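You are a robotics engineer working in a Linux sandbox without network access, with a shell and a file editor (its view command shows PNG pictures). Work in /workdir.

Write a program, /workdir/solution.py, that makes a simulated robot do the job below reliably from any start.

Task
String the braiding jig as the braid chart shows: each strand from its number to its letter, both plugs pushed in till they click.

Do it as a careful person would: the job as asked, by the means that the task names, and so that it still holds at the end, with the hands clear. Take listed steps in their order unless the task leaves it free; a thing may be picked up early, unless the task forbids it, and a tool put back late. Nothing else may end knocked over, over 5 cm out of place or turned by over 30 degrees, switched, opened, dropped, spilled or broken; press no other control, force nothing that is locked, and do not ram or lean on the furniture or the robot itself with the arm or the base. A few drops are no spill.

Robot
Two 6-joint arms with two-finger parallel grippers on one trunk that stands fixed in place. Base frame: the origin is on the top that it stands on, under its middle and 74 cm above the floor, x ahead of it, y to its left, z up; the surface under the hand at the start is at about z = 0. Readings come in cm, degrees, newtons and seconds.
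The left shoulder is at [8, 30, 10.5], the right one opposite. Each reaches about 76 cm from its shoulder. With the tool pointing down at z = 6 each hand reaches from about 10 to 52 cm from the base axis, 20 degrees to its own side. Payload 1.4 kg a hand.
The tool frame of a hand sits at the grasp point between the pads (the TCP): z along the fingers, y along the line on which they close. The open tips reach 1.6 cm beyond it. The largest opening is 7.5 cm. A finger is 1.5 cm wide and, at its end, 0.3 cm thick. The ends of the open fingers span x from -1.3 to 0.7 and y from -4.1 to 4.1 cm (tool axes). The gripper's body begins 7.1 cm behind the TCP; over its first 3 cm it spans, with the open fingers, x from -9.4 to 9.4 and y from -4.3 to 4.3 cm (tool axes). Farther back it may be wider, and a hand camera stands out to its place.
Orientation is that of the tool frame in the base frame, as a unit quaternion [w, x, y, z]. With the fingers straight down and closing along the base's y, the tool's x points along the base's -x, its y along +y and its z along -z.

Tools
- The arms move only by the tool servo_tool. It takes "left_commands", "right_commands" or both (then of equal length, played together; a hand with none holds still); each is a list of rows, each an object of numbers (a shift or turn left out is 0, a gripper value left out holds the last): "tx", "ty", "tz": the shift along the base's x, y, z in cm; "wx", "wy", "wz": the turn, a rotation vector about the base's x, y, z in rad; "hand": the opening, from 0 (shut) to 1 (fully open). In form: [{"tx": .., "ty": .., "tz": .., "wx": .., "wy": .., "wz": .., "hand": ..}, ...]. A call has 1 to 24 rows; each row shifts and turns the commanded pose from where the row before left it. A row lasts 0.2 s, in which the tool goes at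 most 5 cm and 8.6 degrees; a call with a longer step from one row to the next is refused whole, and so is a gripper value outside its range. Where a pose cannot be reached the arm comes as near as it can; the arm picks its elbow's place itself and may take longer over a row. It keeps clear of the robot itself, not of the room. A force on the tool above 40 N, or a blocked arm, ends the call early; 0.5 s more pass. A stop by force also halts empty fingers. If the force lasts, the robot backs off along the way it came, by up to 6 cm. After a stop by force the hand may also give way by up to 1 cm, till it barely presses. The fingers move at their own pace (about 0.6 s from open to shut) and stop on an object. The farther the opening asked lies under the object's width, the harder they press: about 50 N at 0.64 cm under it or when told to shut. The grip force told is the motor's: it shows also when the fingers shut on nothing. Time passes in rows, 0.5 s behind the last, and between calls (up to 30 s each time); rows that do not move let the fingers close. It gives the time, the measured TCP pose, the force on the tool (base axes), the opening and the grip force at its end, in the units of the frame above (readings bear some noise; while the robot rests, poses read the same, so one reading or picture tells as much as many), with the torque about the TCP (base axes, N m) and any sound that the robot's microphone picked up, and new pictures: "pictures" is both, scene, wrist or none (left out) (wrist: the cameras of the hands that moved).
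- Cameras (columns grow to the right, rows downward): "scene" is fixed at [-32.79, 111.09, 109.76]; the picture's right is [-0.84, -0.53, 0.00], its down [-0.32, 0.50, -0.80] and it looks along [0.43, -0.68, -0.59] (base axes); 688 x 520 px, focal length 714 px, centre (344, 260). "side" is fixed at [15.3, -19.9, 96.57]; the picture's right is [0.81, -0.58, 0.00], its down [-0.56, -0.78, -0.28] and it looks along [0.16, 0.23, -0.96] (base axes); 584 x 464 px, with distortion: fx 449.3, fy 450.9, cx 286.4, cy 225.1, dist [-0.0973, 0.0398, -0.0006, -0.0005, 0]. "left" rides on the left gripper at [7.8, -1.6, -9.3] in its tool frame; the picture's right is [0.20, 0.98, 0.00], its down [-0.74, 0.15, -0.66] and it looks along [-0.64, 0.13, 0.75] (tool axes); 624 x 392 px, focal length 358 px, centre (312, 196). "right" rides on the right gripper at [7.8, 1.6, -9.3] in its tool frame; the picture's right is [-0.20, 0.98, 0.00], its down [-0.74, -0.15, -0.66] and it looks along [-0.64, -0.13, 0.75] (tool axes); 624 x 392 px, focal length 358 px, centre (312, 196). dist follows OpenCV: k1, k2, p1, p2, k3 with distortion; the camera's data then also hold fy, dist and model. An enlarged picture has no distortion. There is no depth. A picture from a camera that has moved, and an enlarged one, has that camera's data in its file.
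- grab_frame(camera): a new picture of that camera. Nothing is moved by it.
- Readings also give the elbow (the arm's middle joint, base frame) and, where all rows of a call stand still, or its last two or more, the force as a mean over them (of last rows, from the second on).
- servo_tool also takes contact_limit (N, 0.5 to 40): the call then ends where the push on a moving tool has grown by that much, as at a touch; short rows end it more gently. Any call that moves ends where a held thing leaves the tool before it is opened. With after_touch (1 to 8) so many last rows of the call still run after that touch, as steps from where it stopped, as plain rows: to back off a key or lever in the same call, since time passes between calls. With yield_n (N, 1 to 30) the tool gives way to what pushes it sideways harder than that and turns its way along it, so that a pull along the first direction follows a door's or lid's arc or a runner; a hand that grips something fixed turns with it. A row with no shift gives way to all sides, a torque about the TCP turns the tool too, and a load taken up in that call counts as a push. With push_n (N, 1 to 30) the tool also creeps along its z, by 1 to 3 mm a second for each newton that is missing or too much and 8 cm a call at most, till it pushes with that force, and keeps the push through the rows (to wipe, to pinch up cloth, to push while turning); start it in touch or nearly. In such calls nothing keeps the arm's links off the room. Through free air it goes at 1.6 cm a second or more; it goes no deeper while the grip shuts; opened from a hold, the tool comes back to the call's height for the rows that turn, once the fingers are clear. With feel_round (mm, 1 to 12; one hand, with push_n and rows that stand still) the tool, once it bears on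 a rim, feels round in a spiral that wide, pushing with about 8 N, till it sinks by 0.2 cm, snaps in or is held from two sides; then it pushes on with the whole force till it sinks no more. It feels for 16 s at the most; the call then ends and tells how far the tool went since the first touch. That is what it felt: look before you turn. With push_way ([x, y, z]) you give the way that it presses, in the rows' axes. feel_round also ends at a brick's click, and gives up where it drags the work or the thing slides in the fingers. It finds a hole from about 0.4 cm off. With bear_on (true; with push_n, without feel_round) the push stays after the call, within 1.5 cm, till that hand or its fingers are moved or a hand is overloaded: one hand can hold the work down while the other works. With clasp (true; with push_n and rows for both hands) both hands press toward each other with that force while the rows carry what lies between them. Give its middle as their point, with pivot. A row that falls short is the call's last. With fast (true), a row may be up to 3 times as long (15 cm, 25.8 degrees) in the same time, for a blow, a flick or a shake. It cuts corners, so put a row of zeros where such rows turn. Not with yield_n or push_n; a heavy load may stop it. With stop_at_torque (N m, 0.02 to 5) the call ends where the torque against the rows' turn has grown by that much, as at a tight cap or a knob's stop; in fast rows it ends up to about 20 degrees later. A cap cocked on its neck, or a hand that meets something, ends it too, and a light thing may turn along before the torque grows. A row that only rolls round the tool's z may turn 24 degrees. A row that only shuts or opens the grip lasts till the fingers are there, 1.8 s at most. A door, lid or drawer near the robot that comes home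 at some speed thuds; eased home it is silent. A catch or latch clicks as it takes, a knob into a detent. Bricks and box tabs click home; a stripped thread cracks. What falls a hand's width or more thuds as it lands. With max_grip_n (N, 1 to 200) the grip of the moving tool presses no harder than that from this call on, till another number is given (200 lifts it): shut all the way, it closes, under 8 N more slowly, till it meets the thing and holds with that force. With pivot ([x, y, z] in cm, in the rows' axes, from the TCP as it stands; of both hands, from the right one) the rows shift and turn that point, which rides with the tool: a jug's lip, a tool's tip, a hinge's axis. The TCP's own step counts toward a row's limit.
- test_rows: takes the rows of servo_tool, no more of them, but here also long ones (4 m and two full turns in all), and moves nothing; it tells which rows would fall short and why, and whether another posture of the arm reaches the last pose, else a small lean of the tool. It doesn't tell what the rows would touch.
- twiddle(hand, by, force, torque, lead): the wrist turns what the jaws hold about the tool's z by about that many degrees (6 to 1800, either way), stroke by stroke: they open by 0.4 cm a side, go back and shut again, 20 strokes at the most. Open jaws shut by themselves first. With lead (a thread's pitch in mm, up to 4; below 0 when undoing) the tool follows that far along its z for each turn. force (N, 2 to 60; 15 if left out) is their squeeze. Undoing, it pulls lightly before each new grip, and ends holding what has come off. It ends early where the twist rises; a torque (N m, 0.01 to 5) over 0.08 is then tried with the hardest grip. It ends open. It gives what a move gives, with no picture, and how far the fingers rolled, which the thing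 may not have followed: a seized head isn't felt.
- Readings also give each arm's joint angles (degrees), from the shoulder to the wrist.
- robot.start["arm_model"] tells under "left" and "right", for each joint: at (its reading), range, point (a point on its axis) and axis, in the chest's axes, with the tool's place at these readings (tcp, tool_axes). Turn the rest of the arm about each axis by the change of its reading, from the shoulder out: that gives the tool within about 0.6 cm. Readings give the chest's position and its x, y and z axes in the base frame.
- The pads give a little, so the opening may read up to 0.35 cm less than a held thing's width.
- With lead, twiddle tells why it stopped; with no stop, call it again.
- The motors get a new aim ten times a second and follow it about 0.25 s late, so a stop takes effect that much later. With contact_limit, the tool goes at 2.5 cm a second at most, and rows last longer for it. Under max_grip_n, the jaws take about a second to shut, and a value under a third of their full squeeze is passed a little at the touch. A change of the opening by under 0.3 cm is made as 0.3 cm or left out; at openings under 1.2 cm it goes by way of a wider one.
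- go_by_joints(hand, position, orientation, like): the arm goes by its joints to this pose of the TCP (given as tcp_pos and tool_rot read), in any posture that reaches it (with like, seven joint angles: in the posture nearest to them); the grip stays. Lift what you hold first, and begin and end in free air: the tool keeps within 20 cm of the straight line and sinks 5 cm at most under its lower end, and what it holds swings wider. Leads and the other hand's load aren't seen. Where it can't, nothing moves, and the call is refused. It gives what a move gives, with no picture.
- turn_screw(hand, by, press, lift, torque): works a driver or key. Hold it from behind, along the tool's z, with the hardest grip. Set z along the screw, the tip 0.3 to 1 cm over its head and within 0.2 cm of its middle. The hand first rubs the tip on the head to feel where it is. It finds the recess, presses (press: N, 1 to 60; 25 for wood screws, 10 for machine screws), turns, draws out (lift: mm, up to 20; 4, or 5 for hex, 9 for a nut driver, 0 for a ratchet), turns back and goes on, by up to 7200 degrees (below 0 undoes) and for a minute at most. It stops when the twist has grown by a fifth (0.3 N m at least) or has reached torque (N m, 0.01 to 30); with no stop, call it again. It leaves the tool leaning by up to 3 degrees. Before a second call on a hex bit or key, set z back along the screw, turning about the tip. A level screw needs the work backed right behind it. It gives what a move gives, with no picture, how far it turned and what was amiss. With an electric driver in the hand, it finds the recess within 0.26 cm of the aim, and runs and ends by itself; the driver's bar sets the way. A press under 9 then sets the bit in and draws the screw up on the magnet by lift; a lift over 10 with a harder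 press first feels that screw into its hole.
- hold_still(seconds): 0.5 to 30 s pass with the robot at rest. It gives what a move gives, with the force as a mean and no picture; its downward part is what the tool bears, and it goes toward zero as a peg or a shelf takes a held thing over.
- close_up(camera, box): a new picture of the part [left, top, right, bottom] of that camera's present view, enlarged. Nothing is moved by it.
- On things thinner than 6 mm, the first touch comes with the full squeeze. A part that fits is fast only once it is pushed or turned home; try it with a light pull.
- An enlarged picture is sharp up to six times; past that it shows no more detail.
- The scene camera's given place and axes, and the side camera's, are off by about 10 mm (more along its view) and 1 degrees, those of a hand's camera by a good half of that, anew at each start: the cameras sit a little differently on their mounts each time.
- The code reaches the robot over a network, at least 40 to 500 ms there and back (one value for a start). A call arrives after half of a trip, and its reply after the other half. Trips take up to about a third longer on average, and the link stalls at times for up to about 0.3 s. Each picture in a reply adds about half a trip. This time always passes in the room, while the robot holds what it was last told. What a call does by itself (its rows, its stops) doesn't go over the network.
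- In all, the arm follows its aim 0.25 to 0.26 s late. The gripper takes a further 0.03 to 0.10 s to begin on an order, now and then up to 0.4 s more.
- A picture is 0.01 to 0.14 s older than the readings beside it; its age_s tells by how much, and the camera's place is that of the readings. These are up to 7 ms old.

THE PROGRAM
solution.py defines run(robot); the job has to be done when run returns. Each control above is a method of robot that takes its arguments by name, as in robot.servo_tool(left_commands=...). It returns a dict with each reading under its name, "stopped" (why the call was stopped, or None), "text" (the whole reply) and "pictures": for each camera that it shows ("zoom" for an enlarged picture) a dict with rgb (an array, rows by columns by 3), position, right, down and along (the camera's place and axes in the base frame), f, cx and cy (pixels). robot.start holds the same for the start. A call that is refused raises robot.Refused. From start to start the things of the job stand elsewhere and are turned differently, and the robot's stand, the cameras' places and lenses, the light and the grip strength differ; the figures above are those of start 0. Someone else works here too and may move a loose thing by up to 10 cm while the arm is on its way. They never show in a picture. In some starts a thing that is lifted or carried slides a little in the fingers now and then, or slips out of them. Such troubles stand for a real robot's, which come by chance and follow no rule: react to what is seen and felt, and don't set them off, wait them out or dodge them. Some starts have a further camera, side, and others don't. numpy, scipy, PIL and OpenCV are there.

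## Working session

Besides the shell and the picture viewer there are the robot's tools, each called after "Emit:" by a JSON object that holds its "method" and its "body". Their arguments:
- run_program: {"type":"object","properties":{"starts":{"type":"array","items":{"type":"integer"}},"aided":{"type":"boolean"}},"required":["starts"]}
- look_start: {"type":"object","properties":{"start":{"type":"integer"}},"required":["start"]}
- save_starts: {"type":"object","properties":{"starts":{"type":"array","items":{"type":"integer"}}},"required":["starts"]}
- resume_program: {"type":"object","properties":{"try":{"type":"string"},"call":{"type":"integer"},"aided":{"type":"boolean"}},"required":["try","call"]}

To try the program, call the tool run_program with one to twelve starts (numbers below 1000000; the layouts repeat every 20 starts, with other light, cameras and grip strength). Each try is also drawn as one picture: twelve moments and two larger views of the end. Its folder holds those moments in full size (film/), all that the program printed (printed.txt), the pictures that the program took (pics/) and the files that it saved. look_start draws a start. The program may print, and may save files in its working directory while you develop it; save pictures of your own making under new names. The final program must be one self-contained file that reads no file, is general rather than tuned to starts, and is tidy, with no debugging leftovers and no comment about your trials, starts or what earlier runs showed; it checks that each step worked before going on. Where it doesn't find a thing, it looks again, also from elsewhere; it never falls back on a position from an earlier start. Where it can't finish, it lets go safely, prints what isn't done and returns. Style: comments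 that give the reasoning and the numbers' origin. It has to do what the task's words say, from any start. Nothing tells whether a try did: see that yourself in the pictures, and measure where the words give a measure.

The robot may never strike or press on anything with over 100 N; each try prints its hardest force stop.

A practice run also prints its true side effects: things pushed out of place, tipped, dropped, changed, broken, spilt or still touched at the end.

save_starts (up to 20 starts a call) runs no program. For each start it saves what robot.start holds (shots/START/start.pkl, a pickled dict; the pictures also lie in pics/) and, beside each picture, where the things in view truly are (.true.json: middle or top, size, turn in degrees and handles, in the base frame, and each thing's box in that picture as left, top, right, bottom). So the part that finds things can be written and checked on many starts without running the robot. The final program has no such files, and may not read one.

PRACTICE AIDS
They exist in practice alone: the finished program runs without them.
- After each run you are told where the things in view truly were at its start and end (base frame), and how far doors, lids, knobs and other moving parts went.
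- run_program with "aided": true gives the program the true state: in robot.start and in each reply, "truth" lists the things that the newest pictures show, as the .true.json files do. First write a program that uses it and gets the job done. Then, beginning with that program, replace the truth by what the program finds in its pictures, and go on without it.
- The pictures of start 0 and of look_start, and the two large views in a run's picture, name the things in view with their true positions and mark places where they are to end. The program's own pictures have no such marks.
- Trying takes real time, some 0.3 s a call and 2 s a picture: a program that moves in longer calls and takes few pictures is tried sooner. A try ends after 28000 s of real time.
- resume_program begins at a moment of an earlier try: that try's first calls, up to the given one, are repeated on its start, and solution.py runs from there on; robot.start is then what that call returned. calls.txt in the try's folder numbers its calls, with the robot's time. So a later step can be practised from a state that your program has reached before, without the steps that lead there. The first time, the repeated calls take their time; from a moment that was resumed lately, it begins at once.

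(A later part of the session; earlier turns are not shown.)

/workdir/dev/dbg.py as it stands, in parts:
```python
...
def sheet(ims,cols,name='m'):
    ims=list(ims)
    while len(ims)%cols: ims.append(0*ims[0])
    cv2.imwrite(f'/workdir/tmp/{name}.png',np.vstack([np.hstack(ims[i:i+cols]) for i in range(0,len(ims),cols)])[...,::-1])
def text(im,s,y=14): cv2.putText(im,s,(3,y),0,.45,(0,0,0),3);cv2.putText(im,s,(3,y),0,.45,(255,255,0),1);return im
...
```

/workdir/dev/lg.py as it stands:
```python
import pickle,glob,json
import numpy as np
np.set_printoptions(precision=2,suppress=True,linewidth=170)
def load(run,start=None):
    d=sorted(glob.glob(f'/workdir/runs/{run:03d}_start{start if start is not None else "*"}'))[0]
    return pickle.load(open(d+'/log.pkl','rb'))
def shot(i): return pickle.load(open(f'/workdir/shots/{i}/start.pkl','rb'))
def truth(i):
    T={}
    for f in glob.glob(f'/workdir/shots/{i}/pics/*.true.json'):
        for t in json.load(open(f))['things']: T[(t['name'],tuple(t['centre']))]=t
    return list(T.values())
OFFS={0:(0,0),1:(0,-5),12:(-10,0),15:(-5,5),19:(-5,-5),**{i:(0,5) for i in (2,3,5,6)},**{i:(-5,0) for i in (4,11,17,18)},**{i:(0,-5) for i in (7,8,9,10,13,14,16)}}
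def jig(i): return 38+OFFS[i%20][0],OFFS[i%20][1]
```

```bash
cd /workdir/runs; cut -c1-260 012_start11/notes.txt
```

```text
[2]    l to [26. 21. 16.] err [-0.08  0.09  0.13] [-0.84 -0.32  0.72]
[2]    r to [ 26. -21.  16.] err [-0.04  0.06  0.09] [ 0.37 -0.23  0.52]
[3]    l to [22. 20. 13.] err [ 0.06 -0.   -0.15] [-0.02  0.86 -0.96]
[3]    r to [ 22. -20.  13.] err [-0.08 -0.09 -0.13] [-0.62  0.66 -0.27]
[4]    l to [29.98 18.01 15.  ] err [-0.01 -0.    0.2 ] [-0.38  0.07  0.01]
[4]    r to [ 30. -18.  15.] err [0.17 0.15 0.08] [0.99 0.52 0.4 ]
[5]    l to [26.98 18.99 14.  ] err [ 0.03 -0.02 -0.37] [ 0.94  0.62 -0.29]
[5]    r to [ 26.98 -18.99  14.01] err [ 0.07 -0.12 -0.2 ] [-0.9   0.43  0.41]
[6]    l to [30.99 22.01 13.  ] err [ 0.02 -0.05  0.25] [-0.37 -0.23 -0.66]
[6]    r to [ 30.98 -22.01  13.  ] err [ 0.02  0.13 -0.02] [-0.03 -0.27  0.54]
[7]    l to [27. 28. 13.] err [-0.23 -0.04  0.12] [-0.   -0.8   0.07]
[7]    r to [ 27. -28.  13.] err [-0.14 -0.11  0.28] [ 0.33 -0.32 -0.1 ]
[7] == orange [ 8.99 16.81 -0.96] [-1.   -0.02  0.05]
[8]    r to [ 27. -30.  14.] err [ 0.04  0.07 -0.26] [-0.67  0.48 -0.17]
[9]    l to [10.49 16.85  8.9 ] err [ 0.26  0.12 -0.06] [ 0.81 -1.13 -0.4 ]
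[9] first look [(([1.38, 0.63, 1.28]), 1), (([31.22,  2.  , -0.07]), 181)]
[10]    l to [11.86 17.5   5.17] err [-0.02 -0.01 -0.17] [0.91 0.59 0.02]
[10] hover 4 0.99 [ 1.49 -0.03  4.76] [1.   0.01 0.02]
[11]    l to [11.81 17.51  2.83] err [ 0.03 -0.05  0.03] [0.11 0.35 0.12]
[11] hover 1.6 0.99 [ 1.54 -0.02  2.54] [1.   0.   0.02]
[12] touch True 0.99 [ 1.6  -0.2   1.15] [ 1.   -0.01  0.02] [-0.5 -0.2  0.3]
[13] width 1.18
[14]    l to [11.67 17.52  5.26] err [-0.01  0.05  0.09] [-0.11 -0.12  0.46]
[15]    l to [11.66 17.57 12.5 ] err [ 0.01 -0.02 -0.35] [ 1.02  0.7  -0.23]
[16]    l to [14.28 11.81 29.  ] err [-0.33 -0.17 -0.05] [-0.11  0.02 -0.17]
[17] snap high [([13.95, 11.64, 28.95]), ([ 27.09, -29.95,  13.78])] [('o', [12.9, 11.3, 27.7], -150, 56), ('o', [17.2, -1.9, 12.9], -156, 14), ('g', [8.0, -10.3, 0.7], -100, 90), ('g', [32.8, -14.7, 0.7], -100, 90), ('b', [19.4, 27.1, 0.7], -91, 90), ('b', [4
[18]    l to [22.64  0.1  30.98] err [ 0.33  0.13 -0.03] [-0.73  0.08 -0.46]
[19] snap hang [([22.97,  0.23, 30.95]), ([ 27.09, -29.95,  13.78])] [('o', [22.7, 0.2, 29.5], 131, 86), ('o', [16.0, -5.4, 10.0], 110, 1), ('g', [8.0, -10.3, 0.7], -100, 90), ('g', [32.8, -14.7, 0.7], -100, 90), ('b', [19.4, 27.1, 0.7], -91, 90), ('b', [44.5,
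[20]    l to [22.64  0.09 20.  ] err [-0.13  0.37  0.04] [-0.12 -0.23  0.37]
[21] snap land [([22.51,  0.46, 20.04]), ([ 27.09, -29.95,  13.78])] [('o', [22.2, 0.9, 18.6], 130, 90), ('o', [16.1, -8.2, 1.9], 123, 25), ('g', [8.0, -10.3, 0.7], -100, 90), ('g', [32.8, -14.7, 0.7], -100, 90), ('b', [19.4, 27.1, 0.7], -91, 90), ('b', [44.5,
[22]    l to [38.34  9.76  8.33] err [-0.09 -0.3   0.18] [ 0.02 -0.11 -0.15]
[22] rail (4, ([33.27, 11.62,  3.48]), ([ 1.55, -0.32, -2.12]))
[23] held 1.0 [ 1.69 -0.06  0.94] [ 1.  0. -0.]
[24]    l to [38.91  6.59  6.81] err [-0.06  0.08 -0.13] [ 0.37 -0.1  -0.1 ]
[25]    l to [38.92  6.89  4.32] err [ 0.12 -0.1  -0.01] [ 0.07 -0.09 -0.3 ]
[25]  gap 1.9 [ 0.14 -2.   -0.  ]
[26]    l to [38.94  7.59  4.33] err [-0.02 -0.04  0.01] [-0.13 -0.09  0.  ]
[26] rail None
[26]  gap 1.2 [-0.02 -1.24  0.  ]
[27]    l to [38.96  8.19  4.35] err [ 0.13  0.09 -0.02] [-0.22  0.    0.07]
[27] rail None
[27]  gap 0.6 [ 0.12 -0.51 -0.03]
[28]    l to [38.98  8.69  4.36] err [-0.01 -0.04  0.04] [-0.22  0.    0.07]
[28]  gap 0.1 [-0.01 -0.14  0.03]
[29]   push [-0.08  0.54 -0.03] [-0.84  0.1  -0.44] [-0.97, -5.52, -0.29] None
[30]   push [-0.11  0.82 -0.01] [-0.32  0.17 -0.04] [-1.88, -7.16, -0.36] None
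[31]   push [-0.1   1.06 -0.02] [-0.08  0.16  0.64] [-1.47, -12.94, 2.41] None
[32]   push [-0.08  1.2  -0.08] [-0.1  -0.18  0.72] [-3.37, -16.74, 5.26] None
[33]   push [-0.06  1.32 -0.23] [ 0.01 -0.66  1.06] [-3.82, -20.11, 6.5] None
[35]    l to [38.9   6.39  4.3 ] err [-0.02  2.44 -0.19] [5.55 1.34 1.17]
[36] held 0.99 [ 1.24 -0.07  0.98] [ 0.84 -0.1   0.54]
[37]    l to [38.98  7.03  3.51] err [ 0.11 -2.13  0.65] [-3.96 -0.28 -1.71]
[37]  gap 1.9 [ 0.27 -4.02  0.53]
[38]    l to [39.    7.73  3.53] err [ 0.08 -0.64  0.32] [-1.36 -1.27 -0.67]
[38] rail None
[38]  gap 1.2 [ 0.13 -1.83  0.28]
[39]    l to [39.02  8.33  3.55] err [ 0.02 -0.24  0.33] [-0.68 -0.7  -0.39]
[39] rail None
[39]  gap 0.6 [ 0.04 -0.83  0.31]
[40]    l to [39.04  8.83  3.56] err [ 0.05 -0.48  0.28] [-0.68 -0.7  -0.39]
[40]  gap 0.1 [ 0.09 -0.57  0.26]
[41]   push [ 0.06  0.19 -0.16] [-1.29 -0.77 -0.7 ] [-2.98, -13.28, 5.31] None
[42]   push [-0.06  0.4  -0.16] [-0.61 -0.64  0.48] [-5.73, -14.28, 5.79] None
[43]   push [-0.08  0.56 -0.12] [-0.29 -0.35  0.62] [-5.12, -20.89, 6.69] None
[44]   push [-0.13  0.76 -0.21] [-0.37 -0.42  0.58] [-4.38, -25.21, 8.68] None
[45]   push [-0.1   0.87 -0.25] [-0.74 -0.74  0.25] [-4.45, -29.15, 10.0] None
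[47]    l to [38.96  6.53  3.5 ] err [-0.24  1.62  0.43] [1.84 3.09 0.91]
[48] held 0.87 [ 1.54 -0.03  1.61] [0.74 0.04 0.67]
[49]    >> ['left hand out of reach, approached as far as the arm can: row 3 (row 3: joint 4 at its end (1 is at the shoulder); short by 0.4 cm and 2.0 degrees)']
[49]    l to [39.16  6.37  3.55] err [-0.45  1.66  0.59] [-3.95  5.25 -8.41]
[49]  gap 1.9 [-0.07 -0.29  0.31]
[50]    >> ['left hand out of reach, approached as far as the arm can: row 2 (row 2: joint 4 at its end (1 is at the shoulder); short by 0.3 cm and 2.0 degrees)']
[50]    l to [39.18  7.07  3.56] err [-0.46  0.97  0.59] [-3.64  5.38 -8.23]
[50] rail None
[50]  gap 1.2 [-0.07 -0.27  0.34]
[51]    l to [39.2   7.67  3.58] err [-0.4   0.53  0.61] [-3.18  5.05 -7.77]
[51] rail None
[51]  gap 0.6 [-0.01 -0.1   0.4 ]
[52]    l to [39.22  8.17  3.59] err [-0.5  -0.03  0.86] [-1.78  2.57 -7.08]
[52]  gap 0.1 [-0.12 -0.15  0.75]
[53]   push [0.01 0.28 0.04] [-0.74 -2.63  0.06] [-4.63, -10.42, 15.03] None
[54]   push [-0.04  0.44 -0.02] [-0.9  -3.08 -0.12] [-5.2, -15.38, 15.43] None
[55]    >> ['left hand out of reach, approached as far as the arm can: row 2 (row 2: joint 4 at its end (1 is at the shoulder); short by 0.3 cm and 2.0 degrees)']
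[55]   push [-0.05  0.5  -0.08] [-0.96 -3.34 -0.14] None None
[56]   push [-0.02  0.58 -0.21] [-1.44 -3.9  -0.5 ] [-5.33, -19.89, 17.0] None
[57]   push [ 0.06  0.66 -0.29] [-1.97 -4.13 -0.74] [-6.39, -22.1, 17.66] None
[59]    >> ['left hand out of reach, approached as far as the arm can: row 7 (row 7: joint 4 at its end (1 is at the shoulder); short by 0.5 cm and 3.0 degrees)']
[59]    l to [39.14  5.87  3.53] err [0.4  1.22 0.72] [-4.57 -5.81 -2.06]
[60] held 1.0 [ 1.2  -0.07  2.14] [ 0.81 -0.    0.59]
```

View /workdir/runs/012_start2/film.png

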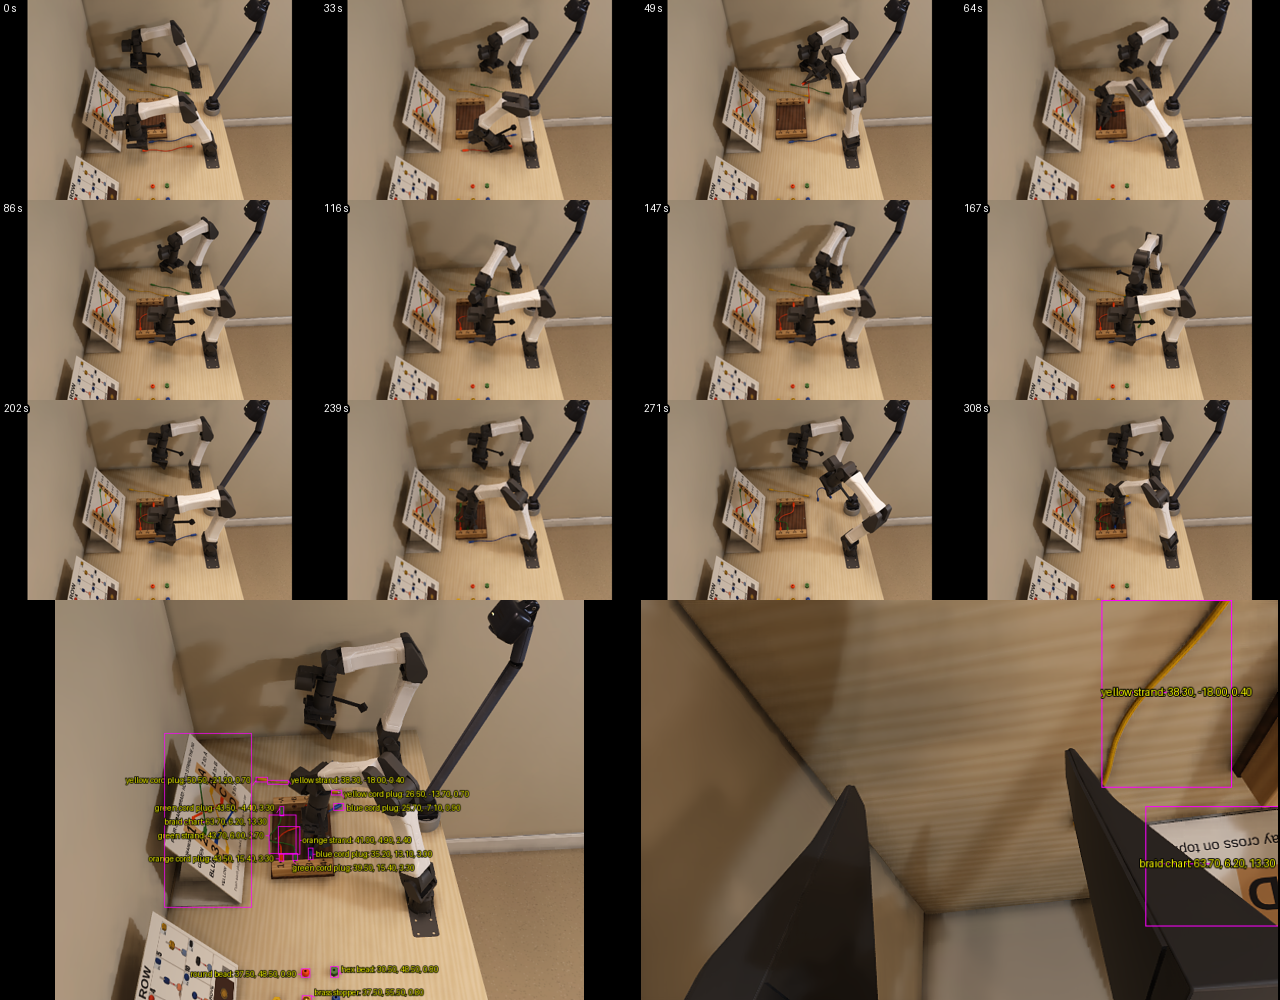

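```bash
cd /workdir/runs; grep -v " to \[" 012_start2/notes.txt | grep -v "hover\|snap [hl]" | cut -c1-170 | grep -v "gap 1.9\|gap 1.2\|gap 0.6"; ls 012_start11/pics | grep png | tr '\n' ' '
```

```text
[7] == orange [14.92 26.19 -0.9 ] [-0.98 -0.07 -0.17]
[8] first look [(([ 0.41,  0.54, -0.68]), -4)]
[11] touch True 1.0 [ 0.28 -0.01  3.01] [0.79 0.01 0.61] [-0.4 -0.5 -0.7]
[12] width 1.17
[22] rail (5, ([37.92, 16.24,  3.85]), ([ 0.85, -1.34, -1.6 ]))
[23] held 0.99 [ 0.97 -0.03  2.17] [0.84 0.01 0.55]
[26] rail None
[27] rail None
[28]  gap 0.1 [ 0.05 -0.26 -0.08]
[29]   push [-0.16  0.5   0.07] [-0.93 -0.74 -0.47] [-1.46, -7.2, -0.41] None
[30]   push [-0.17  0.79  0.06] [-0.69 -0.67  0.23] [-2.7, -8.22, -0.2] None
[31]   push [-0.22  0.94  0.03] [-0.23 -0.3   0.64] [-1.25, -12.34, -0.26] None
[32]   push [-0.21  1.43  0.06] [ 0.52 -0.03  0.75] [-1.59, -17.19, 0.43] snap
[38] snap one [([27.33, 29.68, 14.4 ]), ([ 26.78, -28.23,  13.18])] [('o', [43.5, 15.4, 3.3], -180, 92), ('o', [30.4, -0.3, 1.9], 103, 90), ('g', [12.8, -15.2, 0.7], -113
[39] == second [-8.6  -6.95 -0.43] -166.00644719387844
[40] first look [(([ 0.07,  0.59, -0.33]), -1)]
[43] touch False 1.0 [1.32 0.16 0.84] [ 1.   -0.   -0.02] [0.4 0.2 0.5]
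[44] width 1.17
[47] rail (8, ([37.79, -5.95,  3.14]), ([-0.81,  1.12, -0.3 ]))
[48] held 0.98 [ 1.04 -0.06  1.01] [ 1.   -0.   -0.01]
[51] rail (6, ([37.98, -6.08,  3.23]), ([-0.77,  1.05, -0.59]))
[52] rail (7, ([37.96, -6.06,  3.2 ]), ([-0.77,  1.09, -0.54]))
[53]  gap 0.1 [-0.07  0.1  -0.17]
[54]   push [ 0.06 -0.61  0.15] [ 1.23 -0.17  0.57] [-0.04, 4.54, 0.91] None
[55]   push [ 0.1  -0.92  0.2 ] [ 0.42 -0.24 -0.11] [-0.61, 7.75, 0.43] None
[56]   push [ 0.12 -1.16  0.18] [ 0.03 -0.58 -0.89] [-1.8, 11.17, 2.75] None
[57]   push [ 0.18 -1.32  0.16] [-0.29 -0.42 -0.94] [-3.55, 14.8, 5.75] None
[58]   push [ 0.09 -1.93  0.  ] [-0.85 -0.65 -1.01] [-3.37, 19.51, 8.74] snap
[63] snap two [([27.21, 29.71, 14.3 ]), ([34.62, -5.02, 11.97])] [('o', [43.5, 15.4, 3.3], -180, 89), ('o', [35.5, -4.4, 3.2], -180, 92), ('g', [12.8, -15.2, 0.7], -113, 
[63] == green [ 11.38 -15.44   0.64] [-0.92  0.38  0.02]
[64] first look [(([ 1.02, -0.55, -2.25]), 1), (([ 27.98, -12.14,  -1.83]), -181)]
[67] touch True 0.99 [ 1.48 -0.13  1.7 ] [1.   0.01 0.01] [-0.2 -0.2  0.6]
[68] width 1.17
[77] rail (5, ([37.85, -6.  ,  3.31]), ([-0.86,  0.96, -0.84]))
[78] held 0.95 [ 1.76 -0.07  1.15] [ 1.   -0.03  0.  ]
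[81] rail None
[82] rail None
[83]  gap 0.1 [ 0.    0.29 -0.04]
[84]   push [ 0.05 -0.64  0.05] [ 0.33 -0.41  0.54] [0.61, 5.22, -0.31] None
[85]   push [ 0.08 -0.99  0.02] [ 0.01 -0.32 -0.16] [-0.47, 7.7, -1.36] None
[86]   push [ 0.13 -1.23  0.05] [-0.26 -0.33 -0.6 ] [-1.54, 12.97, 0.63] None
[87]   push [ 0.14 -1.79  0.01] [-0.86  0.02 -0.93] [-2.75, 15.53, 3.05] snap
[93] snap one [([27.21, 29.73, 14.29]), ([ 27.5 , -29.87,  14.15])] [('o', [43.5, 15.4, 3.3], -180, 89), ('o', [35.5, -4.4, 3.2], -180, 92), ('g', [43.6, -4.4, 3.3], -2, 
[94] == second [-9.14  5.12 -1.74] 168.0202049594837
[95] first look [(([ 0.01,  0.74, -0.49]), -3)]
[98] touch False 0.98 [1.5  0.05 1.22] [1.   0.01 0.03] [ 0.6 -0.3  0.3]
[99] width 1.17
[102] rail (7, ([38.19, 16.32,  3.69]), ([ 1.25, -1.73, -0.93]))
[103] held 0.98 [1.49 0.02 1.2 ] [1.   0.02 0.03]
[106] rail (5, ([38.  , 16.08,  3.73]), ([ 1.29, -1.87, -0.89]))
[107] rail (5, ([38.02, 16.09,  3.7 ]), ([ 1.11, -1.91, -0.84]))
[108]  gap 0.1 [-0.01 -0.04  0.  ]
[109]   push [-0.16  0.59  0.1 ] [-1.15  0.26 -0.56] [0.38, -6.28, -0.72] None
[110]   push [-0.27  0.94  0.06] [-0.58  0.25  0.01] [-0.98, -7.86, 0.02] None
[111]   push [-0.29  1.17  0.04] [-0.11 -0.02  0.8 ] [-1.37, -13.42, 3.73] None
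[112]   push [-0.31  1.66  0.01] [ 0.83 -0.36  1.17] [-3.28, -15.22, 4.92] snap
[117] snap two [([38.86, 14.37, 12.38]), ([ 27.34, -29.9 ,  14.06])] [('o', [43.5, 15.4, 3.3], -180, 89), ('o', [35.5, -4.4, 3.2], -180, 92), ('g', [43.5, -4.4, 3.3], -1,
[117] == blue [12.43 18.5  -1.44] [-1.   -0.09  0.01]
[118] first look [(([ 1.04, -0.09, -0.29]), 1), (([31.03,  3.12,  1.31]), 181)]
[121] touch True 0.94 [ 1.8  -0.29  1.45] [ 1.   -0.01  0.05] [ 0.  -0.1  0.3]
[122] width 1.17
[131] rail (8, ([38.16, 16.16,  3.81]), ([ 0.97, -1.85, -0.8 ]))
[132] held 1.0 [2.14 0.01 1.  ] [1.   0.01 0.04]
[135] rail (5, ([38.02, 15.95,  3.84]), ([ 1.09, -2.05, -0.86]))
[136] rail (6, ([38.02, 15.98,  3.85]), ([ 1.19, -2.03, -0.86]))
[137]  gap 0.1 [-0.04 -0.22 -0.03]
[138]   push [-0.14  0.82  0.04] [-1.04  0.09 -0.22] [-0.42, -5.39, -0.16] None
[139]   push [-0.17  1.11  0.03] [-0.2   0.33  0.23] [-1.67, -7.9, 0.87] None
[140]   push [-0.23  1.28  0.01] [0.27 0.32 0.45] [-1.71, -13.12, 4.0] None
[141]   push [-0.23  1.42 -0.16] [-0.17 -0.42  0.62] [-2.4, -16.78, 5.83] None
[142]   push [-0.21  1.55 -0.36] [-0.17 -0.91  0.69] [-3.44, -20.05, 7.17] None
[145] held 0.0 [2.06 0.01 1.06] [ 0.99 -0.02  0.11]
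000_left.png 000_right.png 000_scene.png 000_side.png 001_left.png 001_right.png 002_left.png 002_right.png 004_left.png 004_right.png 005_left.png 005_right.png 007_left.png 007_right.png 008_left.png 008_right.png 011_left.png 012_left.png 014_left.png 015_left.png 022_scene.png 024_scene.png 026_scene.png 027_left.png 028_zoom.png 032_left.png 033_left.png 044_left.png 045_zoom.png 048_left.png 049_left.png 060_left.png 061_zoom.png 064_left.png 065_left.png 075_left.png 077_zoom.png 
```

```bash
cd /workdir/dev; cat > pv.py <<'E'
# pv.py RUN START COLS SCALE idx...  : pictures of logged calls (note index = len(LOG) after the call)
from dbg import *
import sys
L=load(int(sys.argv[1]),sys.argv[2]); ims=[]; sc=float(sys.argv[4])
for i in sys.argv[5:]:
    cam=i.split(':')[1] if ':' in i else None; i=int(i.split(':')[0])
    for k,p in L[i-1][3].get('pictures',{}).items():
        if cam and not k.startswith(cam): continue
        im=cv2.resize(p['rgb'],(int(624*sc),int(392*sc)),interpolation=cv2.INTER_AREA if sc<=1 else cv2.INTER_CUBIC); ims.append(text(im,f'{i} {k}'))
sheet(ims,int(sys.argv[3]))
E
python pv.py 12 11 2 1 22 23 26 27 35 36
```

```text
(no output)
```

View /workdir/tmp/m.png

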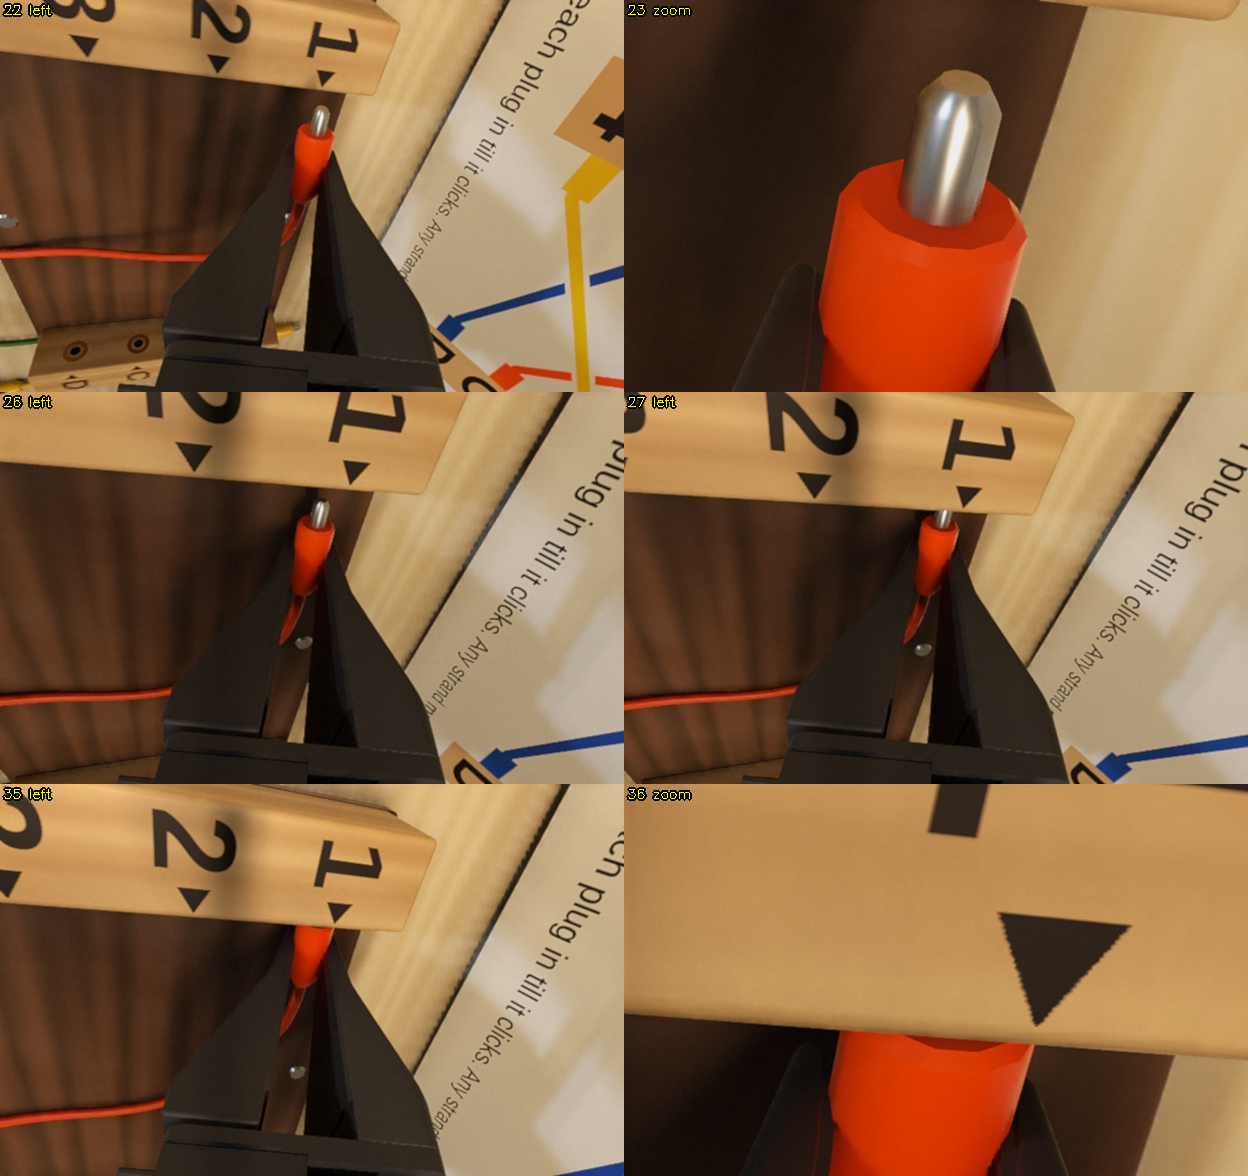

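```bash
cd /workdir/dev; python -c "
from lg import *
for st,rng in ((11,range(28,38)),(2,range(137,146))):
    L=load(12,st)
    for i in rng:
        t,n,k,o=L[i-1]; print(i,n,o.get('clock'),o.get('heard'),o.get('left_tcp_pos'),o.get('left_mean force',o.get('left_ft_force')),o.get('left_torque'),[(t['centre'],t['yaw'],t['tilt']) for t in o.get('truth',[]) if 'cord plug' in t['name'] and t['centre'][2]>2.4])
"
```

```text
28 servo_tool 65.9 None [38.97, 8.65, 4.4] [-1.4, 0.2, -0.4] [-0.02, 0.02, -0.03] [([38.6, 9.4, 3.2], -179.0, 92)]
29 servo_tool 69.2 None [38.87, 9.21, 4.41] [-0.97, -5.52, -0.29] [-0.03, -0.02, 0.02] [([38.6, 9.7, 3.3], -179.0, 91)]
30 servo_tool 71.2 None [38.86, 9.48, 4.41] [-1.88, -7.16, -0.36] [-0.12, 0.0, -0.02] [([38.6, 9.8, 3.3], -179.0, 91)]
31 servo_tool 73.1 None [38.9, 9.71, 4.38] [-1.47, -12.94, 2.41] [-0.04, 0.03, -0.02] [([38.6, 9.9, 3.2], -178.0, 92)]
32 servo_tool 75.0 None [38.92, 9.85, 4.32] [-3.37, -16.74, 5.26] [-0.07, 0.08, 0.03] [([38.6, 9.9, 3.2], -178.0, 92)]
33 servo_tool 76.9 None [38.95, 9.97, 4.17] [-3.82, -20.11, 6.5] [-0.09, 0.11, 0.02] [([38.6, 10.0, 3.2], -178.0, 94)]
34 servo_tool 78.9 None [39.02, 9.36, 4.26] [-1.1, -0.5, -2.3] [-0.08, -0.05, -0.01] [([38.6, 10.0, 3.2], -179.0, 95)]
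35 servo_tool 81.0 None [38.88, 8.83, 4.11] [0.0, 5.9, -1.6] [-0.15, -0.02, -0.08] [([38.6, 9.9, 3.0], 180.0, 101)]
36 close_up None None None None None [([38.6, 9.9, 3.0], 180.0, 101)]
37 servo_tool 84.7 None [39.09, 4.9, 4.16] [-1.5, 2.2, 0.3] [-0.07, 0.05, -0.01] [([39.0, 6.4, 2.8], 172.0, 109)]
137 servo_tool 292.0 None [35.71, 12.71, 4.57] [-0.6, -0.9, -0.1] [0.0, 0.01, 0.01] [([43.5, 15.4, 3.3], -180.0, 89), ([35.5, -4.4, 3.2], -180.0, 92), ([43.5, -4.4, 3.3], -1.0, 90), ([39.5, 15.4, 3.3], 1.0, 91), ([35.6, 14.1, 3.1], -180.0, 91)]
138 servo_tool 295.4 None [35.56, 13.55, 4.67] [-0.42, -5.39, -0.16] [-0.03, -0.01, 0.05] [([43.5, 15.4, 3.3], -180.0, 89), ([35.5, -4.4, 3.2], -180.0, 92), ([43.5, -4.4, 3.3], -1.0, 90), ([39.5, 15.4, 3.3], 1.0, 91), ([35.5, 14.6, 3.2], -180.0, 92)]
139 servo_tool 297.4 None [35.56, 13.82, 4.61] [-1.67, -7.9, 0.87] [-0.06, 0.03, 0.02] [([43.5, 15.4, 3.3], -180.0, 89), ([35.5, -4.4, 3.2], -180.0, 92), ([43.5, -4.4, 3.3], -1.0, 90), ([39.5, 15.4, 3.3], 1.0, 91), ([35.5, 14.8, 3.2], -180.0, 92)]
140 servo_tool 299.4 None [35.51, 13.98, 4.57] [-1.71, -13.12, 4.0] [-0.05, 0.1, -0.03] [([43.5, 15.4, 3.3], -180.0, 89), ([35.5, -4.4, 3.2], -180.0, 92), ([43.5, -4.4, 3.3], -1.0, 90), ([39.5, 15.4, 3.3], 1.0, 91), ([35.6, 14.9, 3.2], -180.0, 93)]
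141 servo_tool 301.4 None [35.51, 14.13, 4.42] [-2.4, -16.78, 5.83] [-0.04, 0.06, 0.02] [([43.5, 15.4, 3.3], -180.0, 89), ([35.5, -4.4, 3.2], -180.0, 92), ([43.5, -4.4, 3.3], -1.0, 90), ([39.5, 15.4, 3.3], 1.0, 91), ([35.6, 14.9, 3.1], -180.0, 95)]
142 servo_tool 303.4 None [35.52, 14.26, 4.22] [-3.44, -20.05, 7.17] [-0.11, 0.05, -0.04] [([43.5, 15.4, 3.3], -180.0, 89), ([35.5, -4.4, 3.2], -180.0, 92), ([43.5, -4.4, 3.3], -1.0, 90), ([39.5, 15.4, 3.3], 1.0, 91), ([35.6, 14.9, 3.1], -180.0, 98)]
143 servo_tool 305.4 None [35.78, 13.64, 4.35] [-2.3, 0.7, -3.1] [-0.14, -0.02, -0.01] [([43.5, 15.4, 3.3], -180.0, 89), ([35.5, -4.4, 3.2], -180.0, 92), ([43.5, -4.4, 3.3], -1.0, 90), ([39.5, 15.4, 3.3], 1.0, 91), ([35.6, 14.9, 3.0], 180.0, 98)]
144 servo_tool 307.6 None [35.62, 12.88, 4.42] [-0.1, 3.3, -1.0] [-0.23, 0.01, -0.09] [([43.5, 15.4, 3.3], -180.0, 89), ([35.5, -4.4, 3.2], -180.0, 92), ([43.5, -4.4, 3.3], -1.0, 90), ([39.5, 15.4, 3.3], 1.0, 91), ([35.6, 14.7, 3.0], 179.0, 98)]
145 close_up None None None None None [([43.5, 15.4, 3.3], -180.0, 89), ([35.5, -4.4, 3.2], -180.0, 92), ([43.5, -4.4, 3.3], -1.0, 90), ([39.5, 15.4, 3.3], 1.0, 91), ([35.2, 13.2, 3.0], 178.0, 95)]
```

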